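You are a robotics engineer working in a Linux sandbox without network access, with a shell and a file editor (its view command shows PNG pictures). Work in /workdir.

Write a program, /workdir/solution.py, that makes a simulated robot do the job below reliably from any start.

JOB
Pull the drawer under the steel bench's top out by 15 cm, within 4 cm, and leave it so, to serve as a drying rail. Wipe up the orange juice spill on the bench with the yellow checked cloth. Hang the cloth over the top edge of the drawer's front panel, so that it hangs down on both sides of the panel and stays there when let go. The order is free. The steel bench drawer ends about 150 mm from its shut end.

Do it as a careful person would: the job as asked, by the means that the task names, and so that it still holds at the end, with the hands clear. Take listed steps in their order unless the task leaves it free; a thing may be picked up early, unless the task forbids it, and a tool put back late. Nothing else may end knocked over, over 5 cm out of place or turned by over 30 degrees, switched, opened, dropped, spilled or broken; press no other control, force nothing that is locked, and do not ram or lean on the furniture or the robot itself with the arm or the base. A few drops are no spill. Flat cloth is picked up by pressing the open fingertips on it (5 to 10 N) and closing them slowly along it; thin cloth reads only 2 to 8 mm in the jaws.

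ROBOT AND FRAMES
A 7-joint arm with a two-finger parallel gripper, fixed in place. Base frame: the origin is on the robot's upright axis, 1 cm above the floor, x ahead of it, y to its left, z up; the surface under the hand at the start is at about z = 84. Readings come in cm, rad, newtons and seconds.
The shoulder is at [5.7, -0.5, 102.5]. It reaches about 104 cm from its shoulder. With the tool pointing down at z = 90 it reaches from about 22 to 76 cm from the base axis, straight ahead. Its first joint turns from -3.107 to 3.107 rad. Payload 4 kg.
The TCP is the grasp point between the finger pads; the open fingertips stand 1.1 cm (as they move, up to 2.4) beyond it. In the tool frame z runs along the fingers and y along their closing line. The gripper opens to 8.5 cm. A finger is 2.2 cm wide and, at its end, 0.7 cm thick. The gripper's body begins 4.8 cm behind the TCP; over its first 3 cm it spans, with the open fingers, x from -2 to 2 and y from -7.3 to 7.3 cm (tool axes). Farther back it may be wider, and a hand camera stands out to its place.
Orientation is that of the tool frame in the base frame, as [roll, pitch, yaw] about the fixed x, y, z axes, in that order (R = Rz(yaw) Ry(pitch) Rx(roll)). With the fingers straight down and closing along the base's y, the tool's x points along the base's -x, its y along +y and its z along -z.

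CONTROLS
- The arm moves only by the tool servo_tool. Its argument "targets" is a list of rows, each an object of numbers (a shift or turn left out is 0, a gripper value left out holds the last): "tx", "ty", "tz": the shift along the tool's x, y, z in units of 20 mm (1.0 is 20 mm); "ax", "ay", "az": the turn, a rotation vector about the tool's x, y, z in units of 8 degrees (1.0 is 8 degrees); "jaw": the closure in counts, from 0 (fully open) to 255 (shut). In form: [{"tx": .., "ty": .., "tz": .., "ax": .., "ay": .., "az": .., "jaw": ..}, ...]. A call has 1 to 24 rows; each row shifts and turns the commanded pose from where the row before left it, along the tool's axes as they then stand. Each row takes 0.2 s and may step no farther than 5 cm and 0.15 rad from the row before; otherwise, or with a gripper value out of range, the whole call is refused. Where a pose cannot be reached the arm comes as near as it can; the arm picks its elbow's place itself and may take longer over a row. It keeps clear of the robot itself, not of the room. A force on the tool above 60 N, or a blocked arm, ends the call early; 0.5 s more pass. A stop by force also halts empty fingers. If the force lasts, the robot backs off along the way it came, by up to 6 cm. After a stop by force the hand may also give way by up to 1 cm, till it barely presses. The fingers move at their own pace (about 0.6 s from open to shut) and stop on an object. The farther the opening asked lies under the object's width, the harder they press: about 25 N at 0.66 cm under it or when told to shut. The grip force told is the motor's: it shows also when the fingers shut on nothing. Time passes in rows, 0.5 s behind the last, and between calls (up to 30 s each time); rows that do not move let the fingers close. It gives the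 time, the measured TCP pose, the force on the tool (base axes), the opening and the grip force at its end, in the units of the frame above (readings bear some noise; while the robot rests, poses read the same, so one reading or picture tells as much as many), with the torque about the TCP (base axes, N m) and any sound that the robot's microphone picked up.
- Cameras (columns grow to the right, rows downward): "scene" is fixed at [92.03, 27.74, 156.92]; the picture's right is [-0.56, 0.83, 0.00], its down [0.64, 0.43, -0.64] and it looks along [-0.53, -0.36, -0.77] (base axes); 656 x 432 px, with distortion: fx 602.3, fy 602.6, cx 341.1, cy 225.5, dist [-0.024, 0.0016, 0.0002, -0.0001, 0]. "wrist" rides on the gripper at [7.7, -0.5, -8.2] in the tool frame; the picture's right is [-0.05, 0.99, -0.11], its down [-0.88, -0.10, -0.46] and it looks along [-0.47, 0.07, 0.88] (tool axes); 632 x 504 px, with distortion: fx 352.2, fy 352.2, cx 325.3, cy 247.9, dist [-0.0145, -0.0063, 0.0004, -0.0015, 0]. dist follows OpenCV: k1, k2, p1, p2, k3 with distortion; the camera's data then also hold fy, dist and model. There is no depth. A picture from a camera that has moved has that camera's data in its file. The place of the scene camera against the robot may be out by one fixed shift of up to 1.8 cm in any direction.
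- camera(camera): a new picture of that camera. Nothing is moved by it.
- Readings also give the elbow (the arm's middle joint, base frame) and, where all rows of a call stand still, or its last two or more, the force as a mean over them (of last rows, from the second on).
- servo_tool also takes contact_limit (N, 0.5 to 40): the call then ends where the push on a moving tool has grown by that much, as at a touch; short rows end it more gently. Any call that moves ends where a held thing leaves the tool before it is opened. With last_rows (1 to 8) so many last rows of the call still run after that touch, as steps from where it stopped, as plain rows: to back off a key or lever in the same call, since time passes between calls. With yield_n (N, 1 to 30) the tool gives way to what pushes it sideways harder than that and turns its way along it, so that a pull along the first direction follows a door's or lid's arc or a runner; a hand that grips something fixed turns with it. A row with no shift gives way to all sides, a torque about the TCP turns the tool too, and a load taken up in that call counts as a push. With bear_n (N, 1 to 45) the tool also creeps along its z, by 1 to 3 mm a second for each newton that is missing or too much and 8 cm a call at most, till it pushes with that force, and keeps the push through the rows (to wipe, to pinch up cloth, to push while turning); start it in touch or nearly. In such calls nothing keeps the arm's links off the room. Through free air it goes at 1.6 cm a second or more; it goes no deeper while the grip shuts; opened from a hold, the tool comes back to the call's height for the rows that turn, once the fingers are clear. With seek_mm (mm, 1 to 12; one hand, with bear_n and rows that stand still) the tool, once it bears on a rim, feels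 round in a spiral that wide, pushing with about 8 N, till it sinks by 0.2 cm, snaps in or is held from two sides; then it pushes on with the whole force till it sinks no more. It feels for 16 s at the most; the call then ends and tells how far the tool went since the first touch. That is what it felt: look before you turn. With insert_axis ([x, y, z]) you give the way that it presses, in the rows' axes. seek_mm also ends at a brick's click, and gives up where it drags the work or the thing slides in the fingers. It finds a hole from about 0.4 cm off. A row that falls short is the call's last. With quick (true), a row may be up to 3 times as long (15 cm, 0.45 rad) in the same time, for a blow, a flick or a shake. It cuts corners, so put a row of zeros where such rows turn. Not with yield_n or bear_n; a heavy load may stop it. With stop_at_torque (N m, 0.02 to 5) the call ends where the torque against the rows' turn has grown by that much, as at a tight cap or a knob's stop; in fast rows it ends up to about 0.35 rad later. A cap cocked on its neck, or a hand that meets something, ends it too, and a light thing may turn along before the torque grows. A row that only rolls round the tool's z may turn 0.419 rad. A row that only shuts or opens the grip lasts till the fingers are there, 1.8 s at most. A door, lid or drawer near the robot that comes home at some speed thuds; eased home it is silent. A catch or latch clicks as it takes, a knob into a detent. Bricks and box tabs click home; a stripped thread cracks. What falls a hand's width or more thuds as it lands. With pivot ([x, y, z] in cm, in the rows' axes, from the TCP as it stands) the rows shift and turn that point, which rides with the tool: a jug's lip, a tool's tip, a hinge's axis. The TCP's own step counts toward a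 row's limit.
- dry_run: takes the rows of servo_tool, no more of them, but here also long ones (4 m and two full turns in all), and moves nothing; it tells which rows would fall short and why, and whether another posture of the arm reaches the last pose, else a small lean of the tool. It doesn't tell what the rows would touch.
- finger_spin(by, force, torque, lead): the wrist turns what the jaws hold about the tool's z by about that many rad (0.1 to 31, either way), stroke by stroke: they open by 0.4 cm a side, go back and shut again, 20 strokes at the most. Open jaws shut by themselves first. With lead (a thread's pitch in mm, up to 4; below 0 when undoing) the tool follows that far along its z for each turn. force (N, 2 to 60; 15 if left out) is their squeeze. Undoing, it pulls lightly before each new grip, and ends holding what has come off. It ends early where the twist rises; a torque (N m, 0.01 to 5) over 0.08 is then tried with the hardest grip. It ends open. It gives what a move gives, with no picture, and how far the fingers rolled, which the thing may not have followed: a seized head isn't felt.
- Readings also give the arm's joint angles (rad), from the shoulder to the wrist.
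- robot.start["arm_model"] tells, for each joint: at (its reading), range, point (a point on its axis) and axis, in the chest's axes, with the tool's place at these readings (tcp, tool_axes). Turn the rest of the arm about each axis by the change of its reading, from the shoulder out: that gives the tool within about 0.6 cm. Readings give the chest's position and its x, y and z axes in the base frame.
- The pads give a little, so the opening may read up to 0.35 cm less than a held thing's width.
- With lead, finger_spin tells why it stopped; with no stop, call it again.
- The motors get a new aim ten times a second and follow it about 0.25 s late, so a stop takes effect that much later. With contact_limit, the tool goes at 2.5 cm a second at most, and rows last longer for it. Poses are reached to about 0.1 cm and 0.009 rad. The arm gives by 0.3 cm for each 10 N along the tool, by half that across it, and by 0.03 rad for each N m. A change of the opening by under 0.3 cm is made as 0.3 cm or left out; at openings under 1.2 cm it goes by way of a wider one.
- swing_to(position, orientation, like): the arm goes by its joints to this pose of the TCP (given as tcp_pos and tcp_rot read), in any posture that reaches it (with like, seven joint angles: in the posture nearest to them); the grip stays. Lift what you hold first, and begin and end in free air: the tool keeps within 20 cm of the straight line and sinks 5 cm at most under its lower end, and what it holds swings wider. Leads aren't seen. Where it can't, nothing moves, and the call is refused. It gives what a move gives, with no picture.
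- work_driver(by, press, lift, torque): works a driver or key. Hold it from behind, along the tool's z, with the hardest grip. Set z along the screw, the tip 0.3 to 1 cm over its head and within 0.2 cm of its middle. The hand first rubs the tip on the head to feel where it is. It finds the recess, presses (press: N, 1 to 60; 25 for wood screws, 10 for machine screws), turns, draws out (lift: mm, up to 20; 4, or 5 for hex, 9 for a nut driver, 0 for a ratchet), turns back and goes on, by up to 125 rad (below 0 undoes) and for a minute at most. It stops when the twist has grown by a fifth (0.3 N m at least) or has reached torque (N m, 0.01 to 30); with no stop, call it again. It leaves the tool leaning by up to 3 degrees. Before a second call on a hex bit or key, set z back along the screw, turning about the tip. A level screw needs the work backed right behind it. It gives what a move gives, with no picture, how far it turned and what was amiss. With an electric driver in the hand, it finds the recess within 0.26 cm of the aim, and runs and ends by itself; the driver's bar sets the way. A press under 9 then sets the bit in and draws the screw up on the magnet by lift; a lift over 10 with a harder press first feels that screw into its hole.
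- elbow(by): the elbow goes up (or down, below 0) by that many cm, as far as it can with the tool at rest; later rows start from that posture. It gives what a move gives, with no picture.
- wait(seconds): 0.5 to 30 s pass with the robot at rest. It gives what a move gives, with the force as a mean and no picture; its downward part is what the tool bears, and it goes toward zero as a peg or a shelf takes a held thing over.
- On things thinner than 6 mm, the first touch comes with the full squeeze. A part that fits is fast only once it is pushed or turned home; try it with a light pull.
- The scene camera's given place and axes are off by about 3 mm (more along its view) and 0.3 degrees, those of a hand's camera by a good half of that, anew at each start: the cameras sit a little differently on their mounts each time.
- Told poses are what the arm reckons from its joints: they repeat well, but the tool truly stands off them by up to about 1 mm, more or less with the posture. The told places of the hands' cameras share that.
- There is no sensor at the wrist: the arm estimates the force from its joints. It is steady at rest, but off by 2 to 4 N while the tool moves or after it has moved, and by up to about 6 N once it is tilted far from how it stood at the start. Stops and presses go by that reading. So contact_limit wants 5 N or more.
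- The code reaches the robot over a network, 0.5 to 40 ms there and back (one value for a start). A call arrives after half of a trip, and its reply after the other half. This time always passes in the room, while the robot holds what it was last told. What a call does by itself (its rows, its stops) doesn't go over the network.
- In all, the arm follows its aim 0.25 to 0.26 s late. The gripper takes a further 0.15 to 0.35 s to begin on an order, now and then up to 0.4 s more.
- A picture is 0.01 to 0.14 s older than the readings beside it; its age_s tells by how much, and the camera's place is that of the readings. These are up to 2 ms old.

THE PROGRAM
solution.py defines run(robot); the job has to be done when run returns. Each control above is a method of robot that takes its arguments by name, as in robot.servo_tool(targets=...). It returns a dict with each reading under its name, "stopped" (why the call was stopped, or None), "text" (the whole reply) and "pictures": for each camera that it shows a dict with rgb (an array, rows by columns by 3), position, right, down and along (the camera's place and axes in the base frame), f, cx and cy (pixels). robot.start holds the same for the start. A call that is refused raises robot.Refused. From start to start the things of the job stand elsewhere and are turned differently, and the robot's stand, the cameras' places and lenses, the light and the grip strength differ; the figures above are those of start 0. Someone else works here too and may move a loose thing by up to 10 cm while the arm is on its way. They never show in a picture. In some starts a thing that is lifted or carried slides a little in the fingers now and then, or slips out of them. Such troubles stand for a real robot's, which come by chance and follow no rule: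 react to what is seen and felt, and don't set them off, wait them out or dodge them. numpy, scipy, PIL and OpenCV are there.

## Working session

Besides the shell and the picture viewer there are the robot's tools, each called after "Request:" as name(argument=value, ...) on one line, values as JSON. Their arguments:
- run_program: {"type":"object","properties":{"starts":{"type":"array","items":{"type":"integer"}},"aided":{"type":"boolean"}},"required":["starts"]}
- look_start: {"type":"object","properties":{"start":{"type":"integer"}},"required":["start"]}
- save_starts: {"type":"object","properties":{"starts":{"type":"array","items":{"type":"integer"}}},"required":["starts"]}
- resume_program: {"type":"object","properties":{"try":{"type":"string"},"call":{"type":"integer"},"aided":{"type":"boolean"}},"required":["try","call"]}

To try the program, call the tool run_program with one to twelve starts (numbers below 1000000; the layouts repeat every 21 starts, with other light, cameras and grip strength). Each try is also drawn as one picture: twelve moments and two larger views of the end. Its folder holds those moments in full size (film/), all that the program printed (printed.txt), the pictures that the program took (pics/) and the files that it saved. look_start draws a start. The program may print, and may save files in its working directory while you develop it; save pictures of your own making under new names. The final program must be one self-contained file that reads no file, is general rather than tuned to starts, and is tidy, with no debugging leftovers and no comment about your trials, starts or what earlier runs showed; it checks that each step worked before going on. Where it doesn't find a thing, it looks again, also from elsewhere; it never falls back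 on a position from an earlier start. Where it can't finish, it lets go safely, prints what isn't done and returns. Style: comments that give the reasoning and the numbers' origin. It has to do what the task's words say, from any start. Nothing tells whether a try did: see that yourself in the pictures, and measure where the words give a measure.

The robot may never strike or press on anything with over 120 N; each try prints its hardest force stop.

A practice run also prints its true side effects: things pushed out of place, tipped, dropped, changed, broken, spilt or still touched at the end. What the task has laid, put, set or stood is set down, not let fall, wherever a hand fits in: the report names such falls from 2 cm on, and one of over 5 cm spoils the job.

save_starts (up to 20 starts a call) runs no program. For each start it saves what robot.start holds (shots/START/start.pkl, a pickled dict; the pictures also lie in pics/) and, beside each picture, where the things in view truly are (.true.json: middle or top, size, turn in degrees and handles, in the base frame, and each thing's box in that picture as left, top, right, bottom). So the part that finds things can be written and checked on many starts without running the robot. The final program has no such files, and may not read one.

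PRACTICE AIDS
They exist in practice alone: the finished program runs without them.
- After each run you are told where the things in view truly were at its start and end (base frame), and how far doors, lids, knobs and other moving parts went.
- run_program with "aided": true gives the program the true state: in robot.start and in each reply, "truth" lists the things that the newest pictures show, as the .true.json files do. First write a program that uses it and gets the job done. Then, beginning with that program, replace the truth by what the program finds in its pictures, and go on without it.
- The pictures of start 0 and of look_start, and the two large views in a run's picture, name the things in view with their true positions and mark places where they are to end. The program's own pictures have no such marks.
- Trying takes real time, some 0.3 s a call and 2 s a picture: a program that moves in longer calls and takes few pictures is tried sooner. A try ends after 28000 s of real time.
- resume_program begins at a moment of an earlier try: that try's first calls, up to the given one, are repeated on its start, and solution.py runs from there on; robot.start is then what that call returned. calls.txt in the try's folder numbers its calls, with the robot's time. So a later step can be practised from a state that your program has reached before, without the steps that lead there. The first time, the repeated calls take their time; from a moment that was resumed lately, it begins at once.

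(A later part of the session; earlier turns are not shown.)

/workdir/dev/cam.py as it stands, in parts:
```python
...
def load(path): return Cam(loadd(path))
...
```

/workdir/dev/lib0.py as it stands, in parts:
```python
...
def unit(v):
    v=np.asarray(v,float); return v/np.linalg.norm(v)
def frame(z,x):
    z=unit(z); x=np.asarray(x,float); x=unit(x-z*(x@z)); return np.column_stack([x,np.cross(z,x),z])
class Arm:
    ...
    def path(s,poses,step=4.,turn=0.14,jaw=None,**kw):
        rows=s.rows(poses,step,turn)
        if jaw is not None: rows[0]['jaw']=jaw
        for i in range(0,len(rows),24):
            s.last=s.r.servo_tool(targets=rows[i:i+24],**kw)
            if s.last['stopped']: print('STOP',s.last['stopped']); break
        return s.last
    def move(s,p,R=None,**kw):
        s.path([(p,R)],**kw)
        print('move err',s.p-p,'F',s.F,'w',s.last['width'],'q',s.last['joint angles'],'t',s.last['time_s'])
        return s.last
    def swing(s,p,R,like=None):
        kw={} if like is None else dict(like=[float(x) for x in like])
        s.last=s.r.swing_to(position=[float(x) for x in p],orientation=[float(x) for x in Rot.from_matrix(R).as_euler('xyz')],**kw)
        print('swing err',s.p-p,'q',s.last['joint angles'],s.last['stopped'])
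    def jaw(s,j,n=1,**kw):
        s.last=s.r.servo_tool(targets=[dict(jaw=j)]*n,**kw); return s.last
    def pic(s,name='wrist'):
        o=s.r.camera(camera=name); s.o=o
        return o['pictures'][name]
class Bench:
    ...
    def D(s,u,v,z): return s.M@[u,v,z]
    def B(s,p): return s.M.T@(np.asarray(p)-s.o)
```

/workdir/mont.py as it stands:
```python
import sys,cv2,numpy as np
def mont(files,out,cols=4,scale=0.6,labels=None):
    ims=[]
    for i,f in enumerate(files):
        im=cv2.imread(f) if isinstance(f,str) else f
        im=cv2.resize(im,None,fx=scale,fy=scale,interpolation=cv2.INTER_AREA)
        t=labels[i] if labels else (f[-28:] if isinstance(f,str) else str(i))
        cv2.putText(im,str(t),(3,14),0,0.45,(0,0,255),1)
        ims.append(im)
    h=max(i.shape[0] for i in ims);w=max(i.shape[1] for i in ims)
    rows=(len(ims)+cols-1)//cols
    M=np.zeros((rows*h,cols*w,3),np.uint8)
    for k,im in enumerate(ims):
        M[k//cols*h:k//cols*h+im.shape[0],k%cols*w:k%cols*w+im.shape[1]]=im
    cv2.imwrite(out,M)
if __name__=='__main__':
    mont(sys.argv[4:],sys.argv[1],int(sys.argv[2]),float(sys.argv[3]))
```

View /workdir/m1.png

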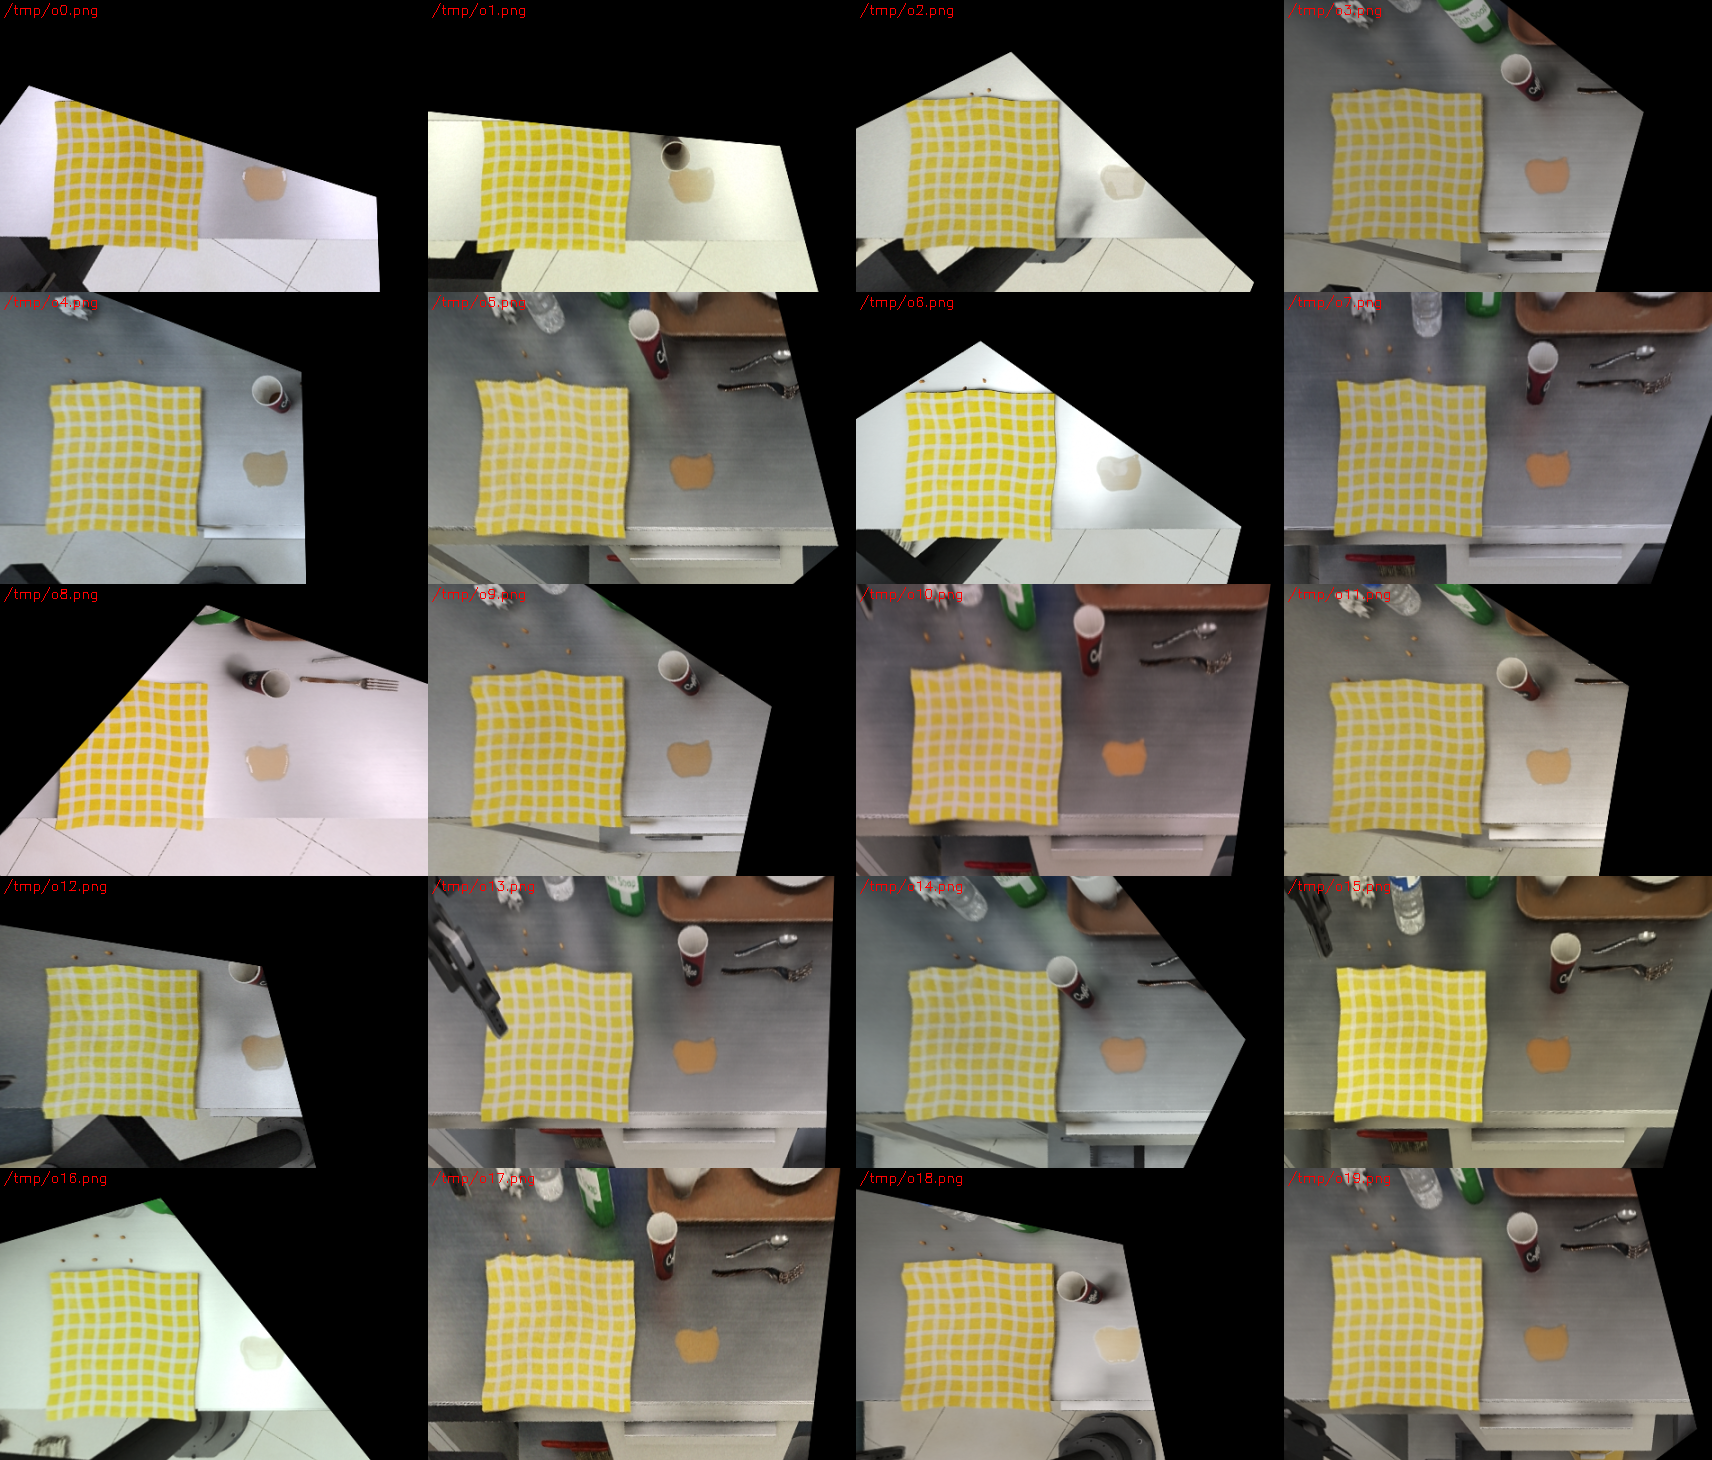

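```bash
cd /workdir; cat >> dev/lib0.py <<'E'
from scipy.optimize import least_squares
def rotm(a,t):
    K=np.array([[0,-a[2],a[1]],[a[2],0,-a[0]],[-a[1],a[0],0]]); return np.eye(3)+np.sin(t)*K+(1-np.cos(t))*K@K
class Kin:
    def __init__(s,st):
        m=st['arm_model']; c=np.array(st['chest position'])
        s.at=np.array(m['at']); s.rng=np.array(m['range']); s.pt=np.array(m['point'])+c
        s.ax=np.array([unit(a) for a in m['axis']]); s.tcp=np.array(m['tcp'])+c; s.T=Rot.from_matrix(np.array(m['tool_axes']).T).as_matrix()
    def fk(s,q):
        R=np.eye(3); t=np.zeros(3); P=[];A=[]
        for i in range(7):
            P.append(R@s.pt[i]+t); A.append(R@s.ax[i])
            Q=rotm(s.ax[i],q[i]-s.at[i]); t=t+R@(s.pt[i]-Q@s.pt[i]); R=R@Q
        return R@s.tcp+t,R@s.T,np.array(P),np.array(A)
    def ik(s,p,R,q0,n=60):
        q=np.array(q0,float)
        for k in range(n):
            x,X,P,A=s.fk(q)
            e=np.r_[(p-x)/30,Rot.from_matrix(R@X.T).as_rotvec()]
            J=np.vstack([np.cross(A,x-P).T/30,A.T])
            Ji=J.T@np.linalg.inv(J@J.T+1e-3*np.eye(6))
            g=np.zeros(7); g[2]=-q[2]*0.5*(k<n-10)
            d=Ji@e+g-Ji@J@g
            q=q+d*min(1,0.4/max(1e-9,np.abs(d).max()))
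            q[[0,2,4,6]]=(q[[0,2,4,6]]+np.pi)%(2*np.pi)-np.pi
            q[3]=max(q[3],0.1)
            if np.abs(d).max()<1e-3: break
        return q,np.linalg.norm(e)
    def sols(s,p,R):
        out=[]
        az=np.arctan2(p[1],p[0]-s.pt[0,0])
        q,e=s.ik(p,R,[az,0.6,0,1.4,0,1.0,0])
        w=lambda a:(a+np.pi)%(2*np.pi)-np.pi
        q2=q.copy(); q2[4]=w(q[4]+np.pi); q2[5]=-q[5]; q2[6]=w(q[6]+np.pi)
        return [q,q2],e
E
python3 - <<'E'
import sys,json; sys.path.insert(0,'dev')
from lib0 import *
for i in (8,4,12,9,17,1):
    st=pickle.load(open(f'shots/{i}/start.pkl','rb')); k=Kin(st); b=Bench(json.load(open(f'shots/{i}/pics/000_scene.true.json')))
    print(i)
    sh=k.pt[0]
    def lean(p,t): 
        r=unit((p-sh)*[1,1,0]); return r*np.sin(t)-Z*np.cos(t)
    for n,p,R in [('grip',b.P(-8,0.5,0),frame(b.v,b.u)),('pulled',b.P(-8,-21,0),frame(b.v,b.u)),('grip20',b.P(-8,0.5,0),frame(b.D(0,1,-.35),b.u)),('pulled20',b.P(-8,-21,0),frame(b.D(0,1,-.35),b.u)),('cloth',b.P(-31,27,8),frame(-Z,b.u)),('wipe',b.P(4,19,8),frame(lean(b.P(4,19,8),.65),b.u)),('above',b.P(-5,-4,36),frame(lean(b.P(-5,-4,8),.65),b.u))]:
        print('  ',n,*k.sols(p,R))
E
```

```text
8
   grip [array([-0.74,  1.47, -0.  ,  1.18, -1.58,  1.56,  1.08]), array([-0.74,  1.47, -0.  ,  1.18,  1.56, -1.56, -2.07])] 1.399246692353087e-06
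   pulled [array([-1.11,  1.52, -0.  ,  1.  , -1.28,  1.77,  0.97]), array([-1.11,  1.52, -0.  ,  1.  ,  1.86, -1.77, -2.17])] 1.330195678057651e-06
   grip20 [array([-0.71,  1.25, -0.  ,  1.32, -1.42,  1.26,  0.97]), array([-0.71,  1.25, -0.  ,  1.32,  1.72, -1.26, -2.17])] 1.5023981405040304e-06
   pulled20 [array([-1.08,  1.29, -0.  ,  1.18, -1.11,  1.49,  0.94]), array([-1.08,  1.29, -0.  ,  1.18,  2.03, -1.49, -2.2 ])] 1.1439331326090498e-06
   cloth [array([ 0.29,  1.05,  0.  ,  0.7 , -0.  ,  1.4 , -1.04]), array([ 0.29,  1.05,  0.  ,  0.7 ,  3.14, -1.4 ,  2.1 ])] 1.2543721841020945e-06
   wipe [array([-0.12,  1.07,  0.  ,  0.85, -0.01,  0.57, -0.74]), array([-0.12,  1.07,  0.  ,  0.85,  3.13, -0.57,  2.41])] 4.124681393312004e-06
   above [array([-0.33,  0.38,  0.  ,  1.25, -0.  ,  0.86, -0.52]), array([-0.33,  0.38,  0.  ,  1.25,  3.14, -0.86,  2.63])] 1.7537096605105097e-06
4
   grip [array([-0.76,  1.47, -0.  ,  1.16, -1.55,  1.58,  1.06]), array([-0.76,  1.47, -0.  ,  1.16,  1.59, -1.58, -2.08])] 1.7558074201307482e-06
   pulled [array([-1.12,  1.54, -0.  ,  0.94, -1.27,  1.79,  0.94]), array([-1.12,  1.54, -0.  ,  0.94,  1.87, -1.79, -2.2 ])] 1.1825858701862785e-06
   grip20 [array([-0.73,  1.25, -0.  ,  1.31, -1.39,  1.28,  0.96]), array([-0.73,  1.25, -0.  ,  1.31,  1.75, -1.28, -2.18])] 1.4010945400133964e-06
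   pulled20 [array([-1.09,  1.31, -0.  ,  1.14, -1.09,  1.52,  0.92]), array([-1.09,  1.31, -0.  ,  1.14,  2.05, -1.52, -2.22])] 1.4341470333930207e-06
   cloth [array([ 0.28,  1.01,  0.  ,  0.79, -0.  ,  1.35, -1.03]), array([ 0.28,  1.01,  0.  ,  0.79,  3.14, -1.35,  2.12])] 1.349381042128136e-06
   wipe [array([-0.13,  1.06,  0.  ,  0.89, -0.01,  0.55, -0.72]), array([-0.13,  1.06,  0.  ,  0.89,  3.13, -0.55,  2.43])] 4.368625752105784e-06
   above [array([-0.34,  0.37,  0.  ,  1.26, -0.  ,  0.86, -0.49]), array([-0.34,  0.37,  0.  ,  1.26,  3.14, -0.86,  2.65])] 1.5785097584822263e-06
12
   grip [array([-0.9 ,  1.42, -0.  ,  1.84, -1.37,  1.54,  1.69]), array([-0.9 ,  1.42, -0.  ,  1.84,  1.77, -1.54, -1.46])] 1.863333800561892e-06
   pulled [array([-1.37,  1.43, -0.  ,  1.54, -0.91,  1.67,  1.43]), array([-1.37,  1.43, -0.  ,  1.54,  2.23, -1.67, -1.71])] 1.4232579929006832e-06
   grip20 [array([-0.86,  1.16, -0.  ,  2.01, -1.43,  1.23,  1.6 ]), array([-0.86,  1.16, -0.  ,  2.01,  1.71, -1.23, -1.54])] 1.4826499733348039e-06
   pulled20 [array([-1.34,  1.18, -0.  ,  1.73, -0.89,  1.37,  1.38]), array([-1.34,  1.18, -0.  ,  1.73,  2.26, -1.37, -1.76])] 1.2511801049039123e-06
   cloth [array([ 0.59,  0.69,  0.  ,  1.51, -0.  ,  0.94, -1.29]), array([ 0.59,  0.69,  0.  ,  1.51,  3.14, -0.94,  1.85])] 2.1004951402698408e-06
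   wipe [array([ 0.01,  0.69,  0.  ,  1.79, -0.35,  0.01, -0.47]), array([ 0.01,  0.69,  0.  ,  1.79,  2.79, -0.01,  2.67])] 7.528463835140043e-05
   above [array([-0.27, -0.12, -0.  ,  1.88, -0.01,  0.73, -0.53]), array([-0.27, -0.12, -0.  ,  1.88,  3.14, -0.73,  2.61])] 3.7316484494094353e-06
9
   grip [array([-1.58,  1.38, -0.  ,  1.74, -1.57,  1.57,  1.55]), array([-1.58,  1.38, -0.  ,  1.74,  1.57, -1.57, -1.59])] 1.7943619132571992e-06
   pulled [array([-2.05,  1.39, -0.  ,  1.57, -1.1 ,  1.65,  1.41]), array([-2.05,  1.39, -0.  ,  1.57,  2.04, -1.65, -1.73])] 1.4029064863850669e-06
   grip20 [array([-1.53,  1.13, -0.  ,  1.89, -1.57,  1.23,  1.44]), array([-1.53,  1.13, -0.  ,  1.89,  1.57, -1.23, -1.7 ])] 1.3446474881358517e-06
   pulled20 [array([-2.02,  1.15, -0.  ,  1.74, -1.06,  1.35,  1.34]), array([-2.02,  1.15, -0.  ,  1.74,  2.08, -1.35, -1.81])] 1.4419785369261435e-06
   cloth [array([-0.32,  0.85,  0.  ,  1.12, -0.  ,  1.17, -1.25]), array([-0.32,  0.85,  0.  ,  1.12,  3.14, -1.17,  1.89])] 1.467784974456554e-06
   wipe [array([-0.82,  0.8 ,  0.02,  1.46, -0.07,  0.23, -0.79]), array([-0.82,  0.8 ,  0.02,  1.46,  3.07, -0.23,  2.35])] 2.4656591202470198e-05
   above [array([-1.04,  0.06,  0.  ,  1.67, -0.  ,  0.77, -0.63]), array([-1.04,  0.06,  0.  ,  1.67,  3.14, -0.77,  2.51])] 8.982266331938003e-07
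17
   grip [array([-0.17,  1.46, -0.  ,  1.26, -1.4 ,  1.64,  1.16]), array([-0.17,  1.46, -0.  ,  1.26,  1.75, -1.64, -1.98])] 1.6886495389223161e-06
   pulled [array([-0.52,  1.57, -0.  ,  0.87, -1.14,  1.9 ,  0.95]), array([-0.52,  1.57, -0.  ,  0.87,  2.  , -1.9 , -2.2 ])] 1.1373774140452436e-06
   grip20 [array([-0.14,  1.23, -0.  ,  1.43, -1.27,  1.34,  1.08]), array([-0.14,  1.23, -0.  ,  1.43,  1.87, -1.34, -2.06])] 1.374022603546551e-06
   pulled20 [array([-0.49,  1.33, -0.  ,  1.1 , -0.97,  1.62,  0.96]), array([-0.49,  1.33, -0.  ,  1.1 ,  2.17, -1.62, -2.18])] 1.4701140179181859e-06
   cloth [array([ 1.01,  0.76,  0.  ,  1.33, -0.  ,  1.05, -0.99]), array([ 1.01,  0.76,  0.  ,  1.33,  3.14, -1.05,  2.15])] 1.815236860166262e-06
   wipe [array([ 0.56,  0.88,  0.01,  1.32, -0.03,  0.3 , -0.62]), array([ 0.56,  0.88,  0.01,  1.32,  3.12, -0.3 ,  2.52])] 9.226673483717601e-06
   above [array([ 0.3 ,  0.22,  0.  ,  1.5 , -0.  ,  0.78, -0.34]), array([ 0.3 ,  0.22,  0.  ,  1.5 ,  3.14, -0.78,  2.8 ])] 1.3994358470499396e-06
1
   grip [array([-1.64,  1.45, -0.  ,  1.28, -1.49,  1.6 ,  1.16]), array([-1.64,  1.45, -0.  ,  1.28,  1.65, -1.6 , -1.98])] 1.500117265190401e-06
   pulled [array([-2.  ,  1.52, -0.  ,  1.01, -1.19,  1.82,  1.01]), array([-2.  ,  1.52, -0.  ,  1.01,  1.95, -1.82, -2.13])] 1.562293042228207e-06
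   grip20 [array([-1.61,  1.22, -0.  ,  1.43, -1.36,  1.3 ,  1.07]), array([-1.61,  1.22, -0.  ,  1.43,  1.78, -1.3 , -2.08])] 1.5749256974827316e-06
   pulled20 [array([-1.98,  1.29, -0.  ,  1.21, -1.03,  1.54,  0.99]), array([-1.98,  1.29, -0.  ,  1.21,  2.11, -1.54, -2.15])] 1.4011816880375639e-06
   cloth [array([-0.52,  0.87,  0.  ,  1.08, -0.  ,  1.19, -1.04]), array([-0.52,  0.87,  0.  ,  1.08,  3.14, -1.19,  2.11])] 1.416712099825095e-06
   wipe [array([-0.96,  0.94,  0.01,  1.15, -0.01,  0.4 , -0.69]), array([-0.96,  0.94,  0.01,  1.15,  3.13, -0.4 ,  2.45])] 6.170537843537826e-06
   above [array([-1.19,  0.27,  0.  ,  1.41, -0.  ,  0.81, -0.44]), array([-1.19,  0.27,  0.  ,  1.41,  3.14, -0.81,  2.7 ])] 1.6098408159327e-06
```

```bash
cd /workdir; cat > dev/e2.py <<'E'
def run(robot):
    a=Arm(robot); b=Bench(robot.start['truth']); k=Kin(robot.start)
    pickle.dump(b.__dict__,open('bench.pkl','wb'))
    def sw(p,R): a.swing(p,R,k.sols(p,R)[0][0])
    sw(b.P(-25,10,38),frame(b.D(.3,.1,-1),b.u)); a.pic()
    sw(b.P(-5,-5,33),frame(b.D(.45,.2,-1),b.u)); a.pic()
    sw(b.P(-10,-20,18),frame(b.D(.3,1,-1),b.u)); a.pic()
    R=frame(b.v,b.u)
    sw(b.P(-5,-12,0.2),R); a.pic()
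    a.move(b.P(-5,-4,0.2),R,jaw=100); a.pic()
    a.move(b.P(-5,-0.6,0.2),R,contact_limit=8); a.pic()
    a.jaw(255,3); print(a.last['text']); a.pic()
    for i in range(3):
        a.move(a.p-b.v*5,None,step=0.8); print(b.M.T@a.F,a.last['ft_torque'])
    a.pic(); print(a.o['truth'][0])
    a.jaw(100,2)
    a.move(a.p-b.v*5); a.pic()
    a.move(b.P(-8,-22,15),frame(b.D(.3,1,-1),b.u)); a.pic()
    sw(b.P(-5,-5,33),frame(b.D(.45,.2,-1),b.u)); a.pic(); a.pic('scene')
    R=frame(-Z,b.u)
    sw(b.P(-31,24,20),R); a.jaw(0); a.pic()
E
cat dev/lib0.py dev/e2.py > solution.py
```

```text
(no output)
```

Request:
run_program(starts=[13], aided=true)

```text
start 13: the program ran to its end; ended at 39 s after 29 calls; force stops 0; side effects: none; picture: runs/004_start13/film.png
truly, at the start (base frame, cm): steel bench drawer middle [87.3, -7.9, 70.2], slid to 0.0 (shut 0.0, open 60.5); cleaning cloth middle [61.2, 9.7, 84.7], its own corners [[37.6, 10.2, 84.1], [60.2, -12.9, 84.2], [83.7, 9.2, 84.7], [61.1, 32.2, 84.8]], 100% lying open
truly, at the end (base frame, cm): steel bench drawer middle [77.1, -18.0, 70.2], slid to 14.35 (shut 0.0, open 60.5); cleaning cloth middle [61.2, 9.7, 84.7], its own corners [[37.6, 10.2, 84.1], [60.2, -12.9, 84.2], [83.7, 9.2, 84.7], [61.1, 32.2, 84.8]], 100% lying open; bread crumb middle [77.5, 25.0, 84.6], turned 81.0 degrees; bread crumb middle [70.8, 29.8, 84.7], turned 90.0 degrees; bread crumb middle [63.8, 31.8, 84.7], turned 87.0 degrees; bread crumb middle [73.9, 32.8, 84.7], turned 3.0 degrees; pump bottle of dish soap pump middle [93.8, 21.9, 100.2], slid to -0.0 (shut 0.0, open 1.3); water bottle middle [86.6, 34.5, 95.0], turned -8.0 degrees; crumpled tissue middle [76.9, 39.3, 85.9]; pump bottle of dish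 soap middle [94.2, 21.0, 91.2], turned -65.0 degrees; used paper cup middle [93.0, -0.5, 87.3], turned 10.0 degrees; teaspoon middle [61.5, -8.1, 67.0], turned 44.0 degrees; teaspoon middle [62.9, -12.0, 67.0], turned 45.0 degrees; used bowl middle [101.3, 34.1, 87.8], turned -25.0 degrees; teaspoon middle [65.5, -14.6, 67.0], turned 45.0 degrees; used teacup middle [107.1, 12.3, 87.9], turned -45.0 degrees
truly, parts that move: steel bench drawer slides from 0 (shut) to 605 (open) mm: 0 at the start, 0 to 143.5 on the way, 143.5 at the end; pump bottle of dish soap pump slides from 0 (shut) to 13 (open) mm: -0 at the start, -0 to -0 on the way, -0 at the end; cleaning pail handle turns from 93 (shut) to -93 (open) degrees: 93 at the start, 93 to 93 on the way, 93 at the end
swing err [ 0.   -0.02 -0.06] q [0.11, 0.372, 0.01, 1.082, 0.161, 1.433, -0.906] None
swing err [-0.03 -0.05 -0.02] q [-0.377, 0.433, 0.047, 1.204, -0.044, 1.052, -0.405] None
swing err [-0.   -0.04 -0.04] q [-1.049, 0.6, 0.002, 1.658, -0.942, 1.098, 0.723] None
swing err [-0.04  0.06 -0.01] q [-1.042, 1.531, -0.035, 1.031, -1.342, 1.679, 1.0] None
move err [ 0.05 -0.01 -0.02] F [-0.6  1.7 -1.9] w 5.25 q [-0.935, 1.515, -0.093, 1.094, -1.405, 1.562, 1.028] t 16.8
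move err [-0.09 -0.03  0.02] F [-0.2  0.5 -2.4] w 5.21 q [-0.892, 1.511, -0.119, 1.112, -1.433, 1.515, 1.038] t 18.6
time_s: 20.4
tcp_pos: [66.92, -21.04, 78.2]
tcp_rot: [-1.562, 0.0, -0.794]
ft_force: [-2.2, -0.3, 1.7]
mean force: [-1.58, 0.21, 0.49]
ft_torque: [0.09, 0.19, 0.11]
width: 2.34
finger_force: 40.8
joint angles: [-0.894, 1.515, -0.122, 1.105, -1.433, 1.52, 1.04]
elbow: [31.91, -33.1, 104.89]
joints allow a turn about the tool's z of: [4.014, -2.094]
chest position: [-0.02, -0.01, 102.48]
chest axes: [[1.0, 0.0, 0.0001], [0.0, 1.0, 0.0], [-0.0001, 0.0, 1.0]]
move err [ 0.46  0.42 -0.04] F [ 6.7  6.1 -2.4] w 2.34 q [-0.956, 1.522, -0.099, 1.084, -1.389, 1.58, 1.026] t 22.3
[ 0.37  9.05 -2.4 ] [0.33, -0.17, -0.08]
move err [-0.    0.    0.02] F [ 7.5  3.3 -2.1] w 2.34 q [-1.018, 1.531, -0.051, 1.044, -1.361, 1.66, 1.005] t 24.2
[ 2.92  7.65 -2.1 ] [0.31, 0.08, 0.27]
move err [ 0.05  0.01 -0.01] F [ 9.1  3.8 -4. ] w 2.34 q [-1.087, 1.55, -0.028, 0.977, -1.319, 1.73, 0.97] t 26.1
[ 3.69  9.14 -4.  ] [0.07, -0.15, 0.32]
{'name': 'steel bench drawer', 'centre': [77.1, -18.0, 70.2], 'handles': [[60.7, -34.3, 77.8]], 'moves': 'slides', 'axis': [-0.71, -0.7, 0.0], 'now': 14.35, 'shut_open': [0.0, 60.5]}
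move err [-0.5  -0.39  0.14] F [ 0.2  1.2 -1. ] w 5.25 q [-1.162, 1.562, 0.0, 0.899, -1.276, 1.798, 0.93] t 29.0
move err [ 0.11 -0.08  0.04] F [-0.3  0.1  1. ] w 5.25 q [-0.887, 0.698, 0.307, 1.611, -1.103, 1.234, 0.857] t 30.7
swing err [-0.03  0.04  0.08] q [-0.386, 0.429, 0.028, 1.206, -0.033, 1.049, -0.415] None
swing err [-0.01  0.04  0.01] q [0.246, 0.812, 0.019, 0.845, -0.014, 1.48, -1.021] None
```

```bash
cd /workdir; cat runs/004_start13/calls.txt | tr '\n' ';'; python3 mont.py m1.png 4 0.75 $(ls runs/004_start13/pics/*.png | tail -n +3)
```

```text
1 6.4 s swing_to;2 6.4 s camera;3 8.7 s swing_to;4 8.7 s camera;5 12.8 s swing_to;6 12.8 s camera;7 15.8 s swing_to;8 15.8 s camera;9 16.8 s servo_tool;10 16.8 s camera;11 18.6 s servo_tool;12 18.6 s camera;13 20.4 s servo_tool;14 20.4 s camera;15 22.3 s servo_tool;16 24.2 s servo_tool;17 26.1 s servo_tool;18 26.1 s camera;19 28.1 s servo_tool;20 29.0 s servo_tool;21 29.0 s camera;22 30.7 s servo_tool;23 30.7 s camera;24 35.1 s swing_to;25 35.1 s camera;26 35.2 s camera;27 37.8 s swing_to;28 38.9 s servo_tool;29 38.9 s camera;
```

View /workdir/m1.png

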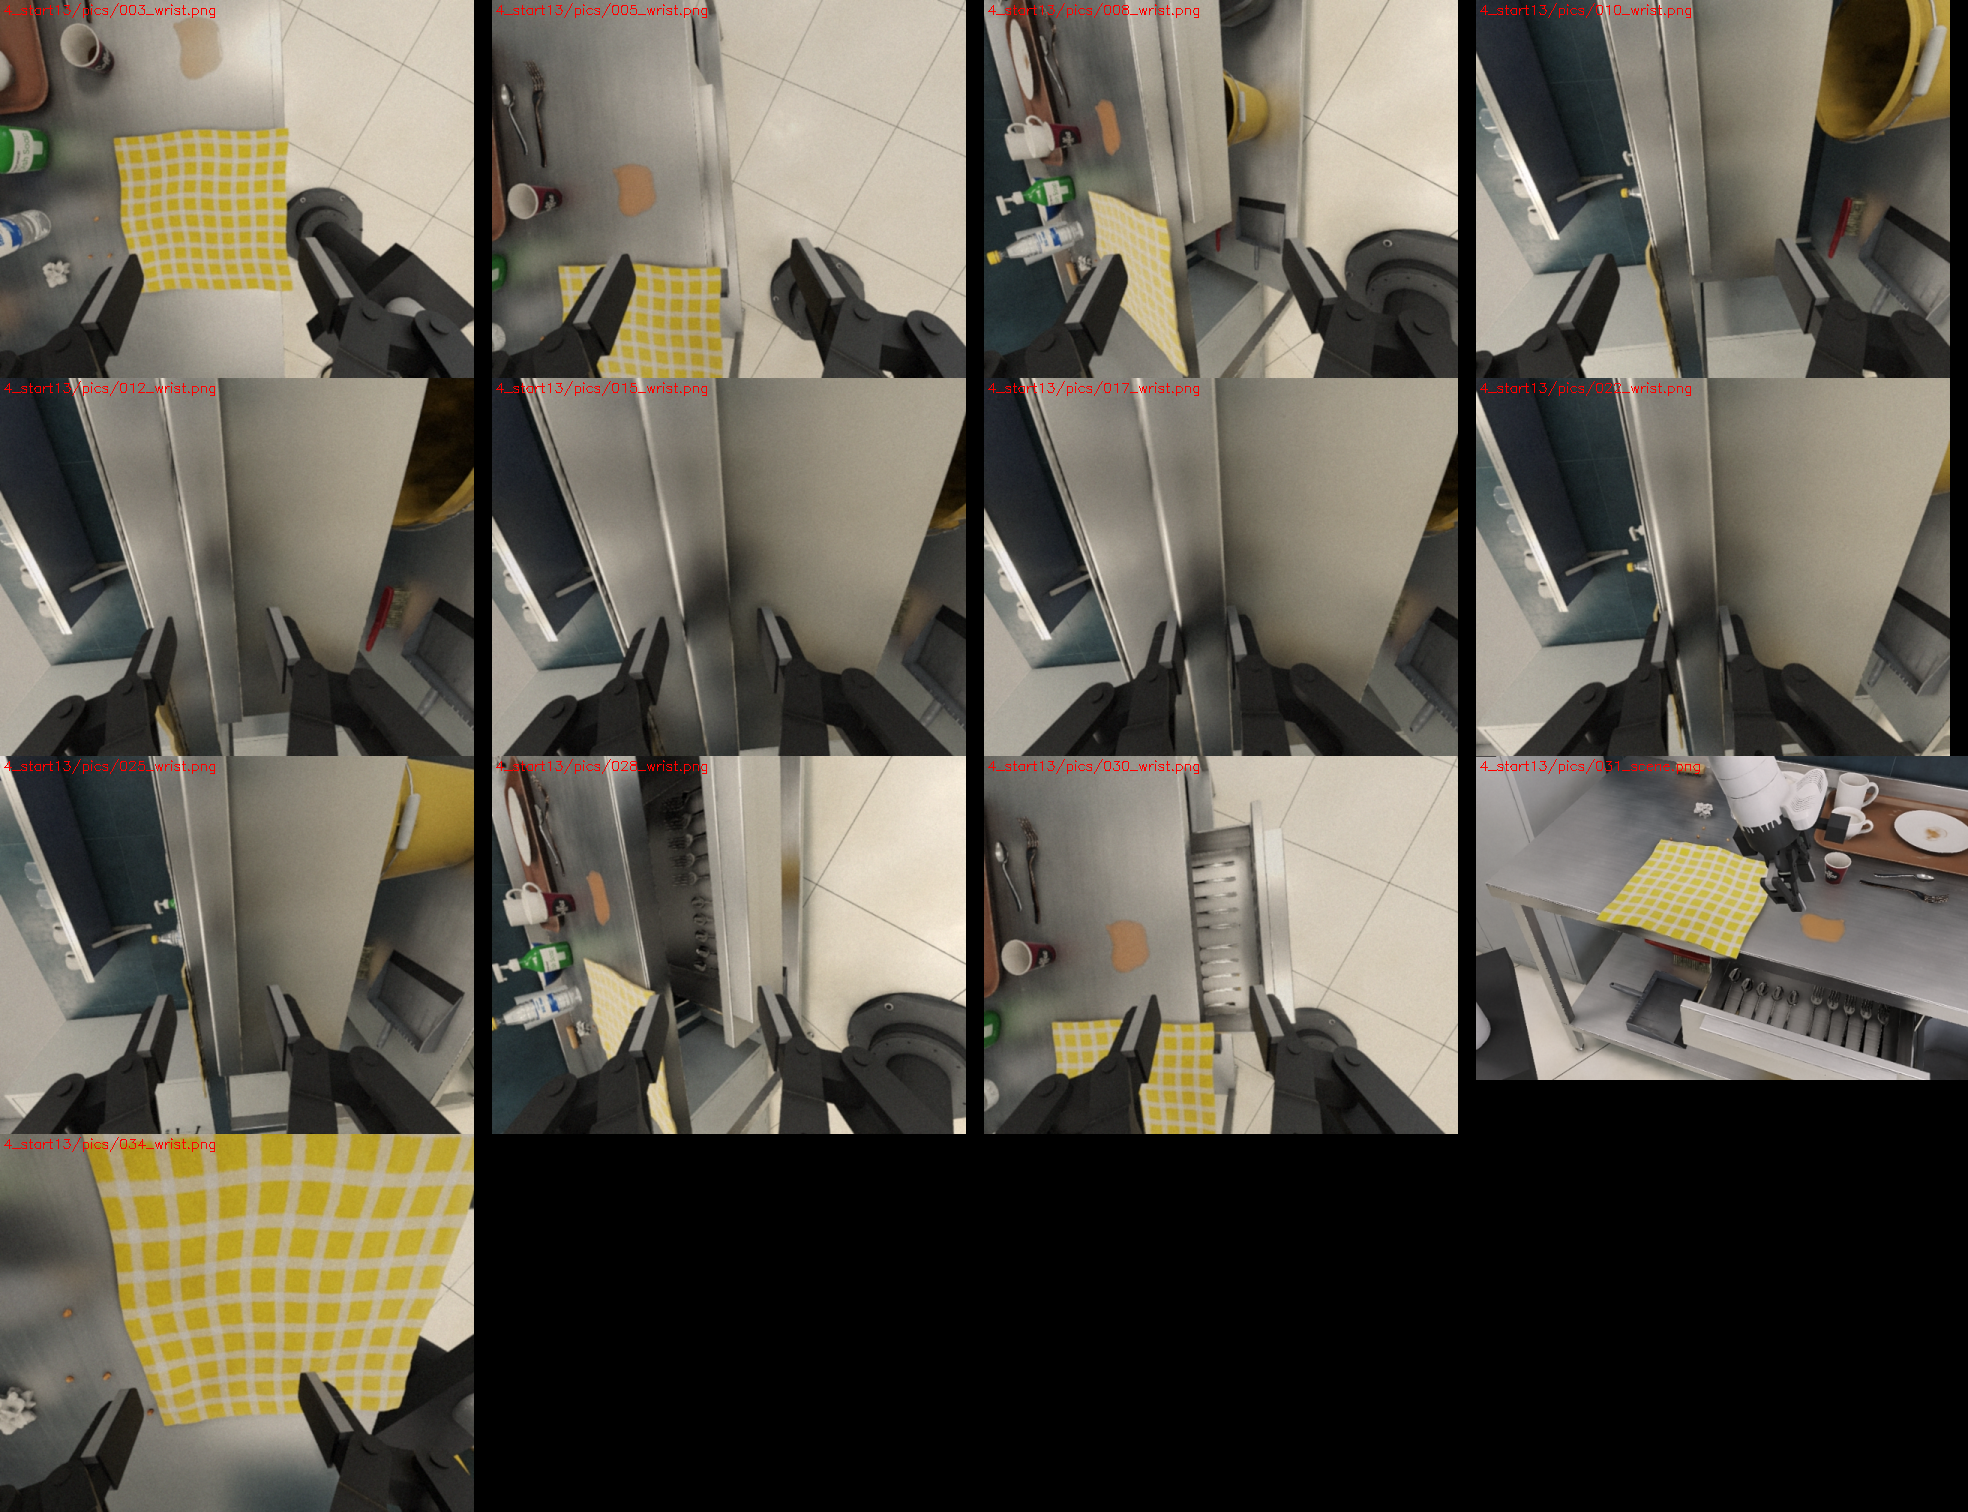

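```bash
cd /workdir; cat > mk.py <<'E'
import sys,pickle,json
i=int(sys.argv[1]); st=pickle.load(open(f'shots/{i}/start.pkl','rb'))
t=json.load(open(f'shots/{i}/pics/000_scene.true.json'))['things'][:1]
s=open('dev/lib0.py').read()+f"\nb=Bench({t!r})\nk=Kin({ {x:st[x] for x in ('arm_model','chest position')}!r})\n"+'''
def cl(a):
    for t in a.o['truth']:
        if 'cloth' in t['name']: print('  cloth',b.B(t['centre']),[b.B(c).round(1).tolist() for c in t['own_corners']],'top',round(t['top_z']-b.o[2],1),{x:t[x] for x in t if x not in('name','centre','corners','own_corners','top_z','box')})
def both(a):
    a.pic(); a.pic('scene'); cl(a)
'''+open(sys.argv[2]).read()
open('solution.py','w').write(s)
E
cat > dev/e3.py <<'E'
def run(robot):
    a=Arm(robot)
    R=frame(-Z,b.u)
    a.move(b.P(-31,26,9.5),R)
    a.last=robot.servo_tool(targets=[{}]*10,bear_n=7); print(b.B(a.p),a.last['text'])
    a.last=robot.servo_tool(targets=[dict(jaw=int(j)) for j in np.linspace(20,255,14)]+[{}]*3,bear_n=7); print(b.B(a.p),a.last['text'])
    both(a)
    a.move(b.P(-31,22,18),R,step=1.5); both(a)
    a.move(b.P(-31,16,30),R,step=1.5); both(a)
    a.move(b.P(-31,12,42),frame(b.D(.3,.1,-1),b.u),step=1.5); both(a)
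E
python3 mk.py 13 dev/e3.py
```

```text
(no output)
```

Request:
resume_program(try="runs/004_start13", call=29, aided=true)

```text
start 13: the program ran to its end; ended at 56 s after 14 calls; force stops 0; side effects: cloth is still touched; cloth was laid on the spill, not wiped over it; picture: runs/005_start13/film.png
truly, at the start (base frame, cm): steel bench drawer middle [87.3, -7.9, 70.2], slid to 0.0 (shut 0.0, open 60.5); cleaning cloth middle [61.2, 9.7, 84.7], its own corners [[37.6, 10.2, 84.1], [60.2, -12.9, 84.2], [83.7, 9.2, 84.7], [61.1, 32.2, 84.8]], 100% lying open
truly, at the end (base frame, cm): steel bench drawer middle [77.1, -18.0, 70.2], slid to 14.35 (shut 0.0, open 60.5); cleaning cloth middle [58.1, 5.7, 106.9], its own corners [[52.8, 7.5, 90.2], [56.8, 3.2, 91.7], [62.2, 9.3, 105.5], [59.2, 12.3, 104.6]], 13% lying open; pump bottle of dish soap pump middle [93.8, 21.9, 100.2], slid to -0.0 (shut 0.0, open 1.3); bread crumb middle [70.8, 29.8, 84.7], turned 90.0 degrees; bread crumb middle [77.5, 25.0, 84.6], turned 81.0 degrees; bread crumb middle [79.8, 23.1, 84.7], turned -59.0 degrees
truly, parts that move: steel bench drawer slides from 0 (shut) to 605 (open) mm: 0 at the start, 0 to 143.5 on the way, 143.5 at the end; pump bottle of dish soap pump slides from 0 (shut) to 13 (open) mm: -0 at the start, -0 to -0 on the way, -0 at the end; cleaning pail handle turns from 93 (shut) to -93 (open) degrees: 93 at the start, 93 to 93 on the way, 93 at the end
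move err [-0.04 -0.09  0.04] F [-0.2 -0.3  1.6] w 8.5 q [0.265, 0.934, 0.026, 0.935, -0.021, 1.281, -1.038] t 40.0
[-30.96  25.95   7.99] time_s: 42.5
tcp_pos: [67.6, 16.16, 85.79]
tcp_rot: [3.14, 0.004, -0.796]
ft_force: [0.1, 0.3, 5.6]
mean force: [-0.04, -0.06, 2.94]
ft_torque: [-0.05, 0.07, 0.0]
width: 8.5
finger_force: 0.8
joint angles: [0.264, 0.944, 0.024, 0.962, -0.024, 1.237, -1.037]
elbow: [39.09, 8.39, 127.1]
joints allow a turn about the tool's z of: [2.269, -4.538]
chest position: [-0.02, -0.01, 102.48]
chest axes: [[1.0, 0.0, 0.0001], [0.0, 1.0, 0.0], [-0.0001, 0.0, 1.0]]
[-30.9   26.04   9.39] time_s: 49.0
tcp_pos: [67.71, 16.18, 87.19]
tcp_rot: [-3.141, -0.005, -0.792]
ft_force: [1.1, 0.0, 6.3]
mean force: [0.27, 0.02, 8.46]
ft_torque: [-0.03, -0.02, -0.12]
width: 0.77
finger_force: 38.3
joint angles: [0.269, 0.93, 0.028, 0.946, -0.019, 1.262, -1.037]
elbow: [38.69, 8.4, 127.6]
joints allow a turn about the tool's z of: [2.269, -4.538]
chest position: [-0.02, -0.01, 102.48]
chest axes: [[1.0, 0.0, 0.0001], [0.0, 1.0, 0.0], [-0.0001, 0.0, 1.0]]
  cloth [-30.81  19.19   7.  ] [[-46.6, 3.3, 6.9], [-16.7, 3.0, 7.0], [-17.3, 34.9, 6.9], [-44.3, 34.5, 7.1]] top 8.7 {'lies_open': 0.87}
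move err [-0.16 -0.03 -0.49] F [ 0.  -1.  -0.5] w 0.73 q [0.234, 0.78, 0.028, 0.988, -0.023, 1.384, -1.004] t 51.0
  cloth [-30.87  17.56   9.1 ] [[-47.4, 4.1, 6.9], [-16.1, 3.6, 7.0], [-26.8, 31.5, 6.9], [-34.4, 31.2, 7.0]] top 16.8 {'lies_open': 0.68}
move err [ 0.07 -0.06  0.08] F [ 1.7  0.  -0.4] w 0.73 q [0.178, 0.611, 0.035, 0.899, -0.023, 1.637, -0.939] t 53.7
  cloth [-30.71  15.72  17.6 ] [[-42.7, 13.6, 6.9], [-20.8, 9.6, 7.0], [-29.6, 22.7, 15.6], [-33.1, 21.3, 15.3]] top 29.3 {'lies_open': 0.18}
move err [-0.12 -0.01 -0.1 ] F [ 0.2 -1.5 -0.1] w 0.73 q [0.293, 0.328, 0.086, 1.025, 0.171, 1.545, -1.007] t 56.1
  cloth [-30.2   11.84  29.1 ] [[-35.2, 9.3, 12.4], [-29.3, 9.2, 13.9], [-29.9, 17.3, 27.7], [-34.1, 17.3, 26.8]] top 41.5 {'lies_open': 0.13}
```

```bash
cd /workdir; cat runs/005_start13/calls.txt | tail -n 15| tr '\n' ';'; python3 mont.py m1.png 4 0.72 $(ls runs/005_start13/pics/*wrist.png | tail -n 4) $(ls runs/005_start13/pics/*scene.png | tail -n 4)
```

```text
29 38.9 s camera;30 40.0 s servo_tool;31 42.5 s servo_tool;32 49.0 s servo_tool;33 49.0 s camera;34 49.1 s camera;35 51.0 s servo_tool;36 51.0 s camera;37 51.0 s camera;38 53.7 s servo_tool;39 53.7 s camera;40 53.7 s camera;41 56.1 s servo_tool;42 56.1 s camera;43 56.1 s camera;
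```

View /workdir/m1.png

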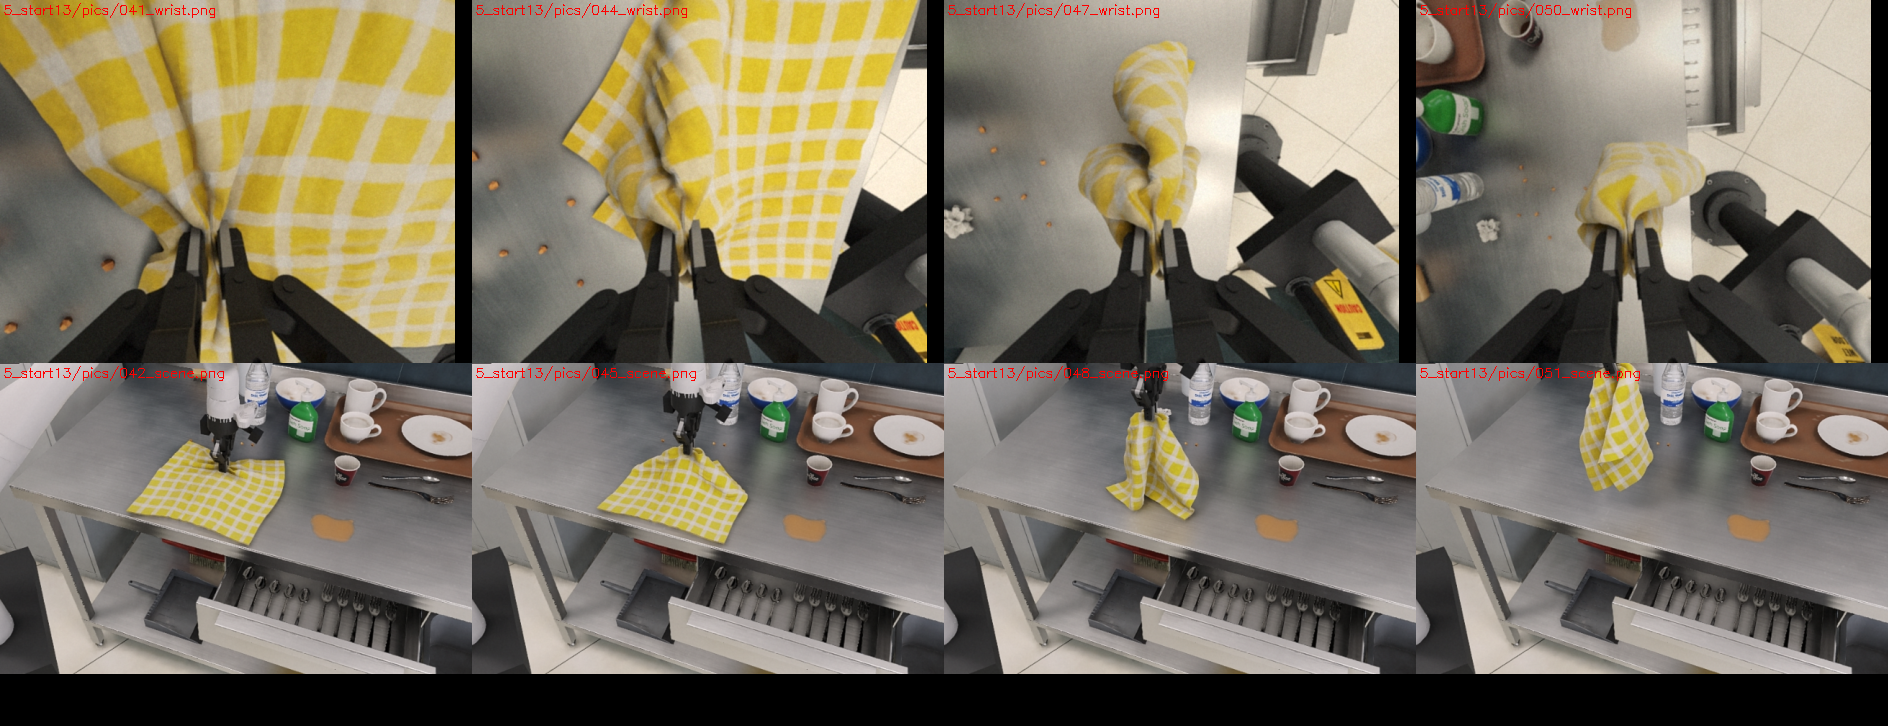

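```bash
cd /workdir; cat > dev/e4.py <<'E'
def run(robot):
    a=Arm(robot)
    R=frame(b.D(.55,.25,-1),b.u)
    a.path([(b.P(-27,11,35),None),(b.P(-9,13,10.5),R)],step=2.5); both(a)
    ax=[float(x) for x in R.T@-Z]
    try:
        a.last=robot.servo_tool(targets=[{}]*8,bear_n=7,insert_axis=ax); print(b.B(a.p),a.last['text'])
        a.path([(a.p+b.u*16,None)],step=1.5,bear_n=7,insert_axis=ax); print(b.B(a.p),a.last['text'])
    except robot.Refused as e:
        print('refused',e)
        a.move(b.P(-9,13,8),R,contact_limit=6); print(b.B(a.p),a.last['text'])
        a.path([(a.p+b.u*16,None)],step=1.5); print(b.B(a.p),a.last['text'])
    both(a)
    a.move(b.P(-3,3,40),R,step=3.5); both(a)
E
python3 mk.py 13 dev/e4.py
```

```text
(no output)
```

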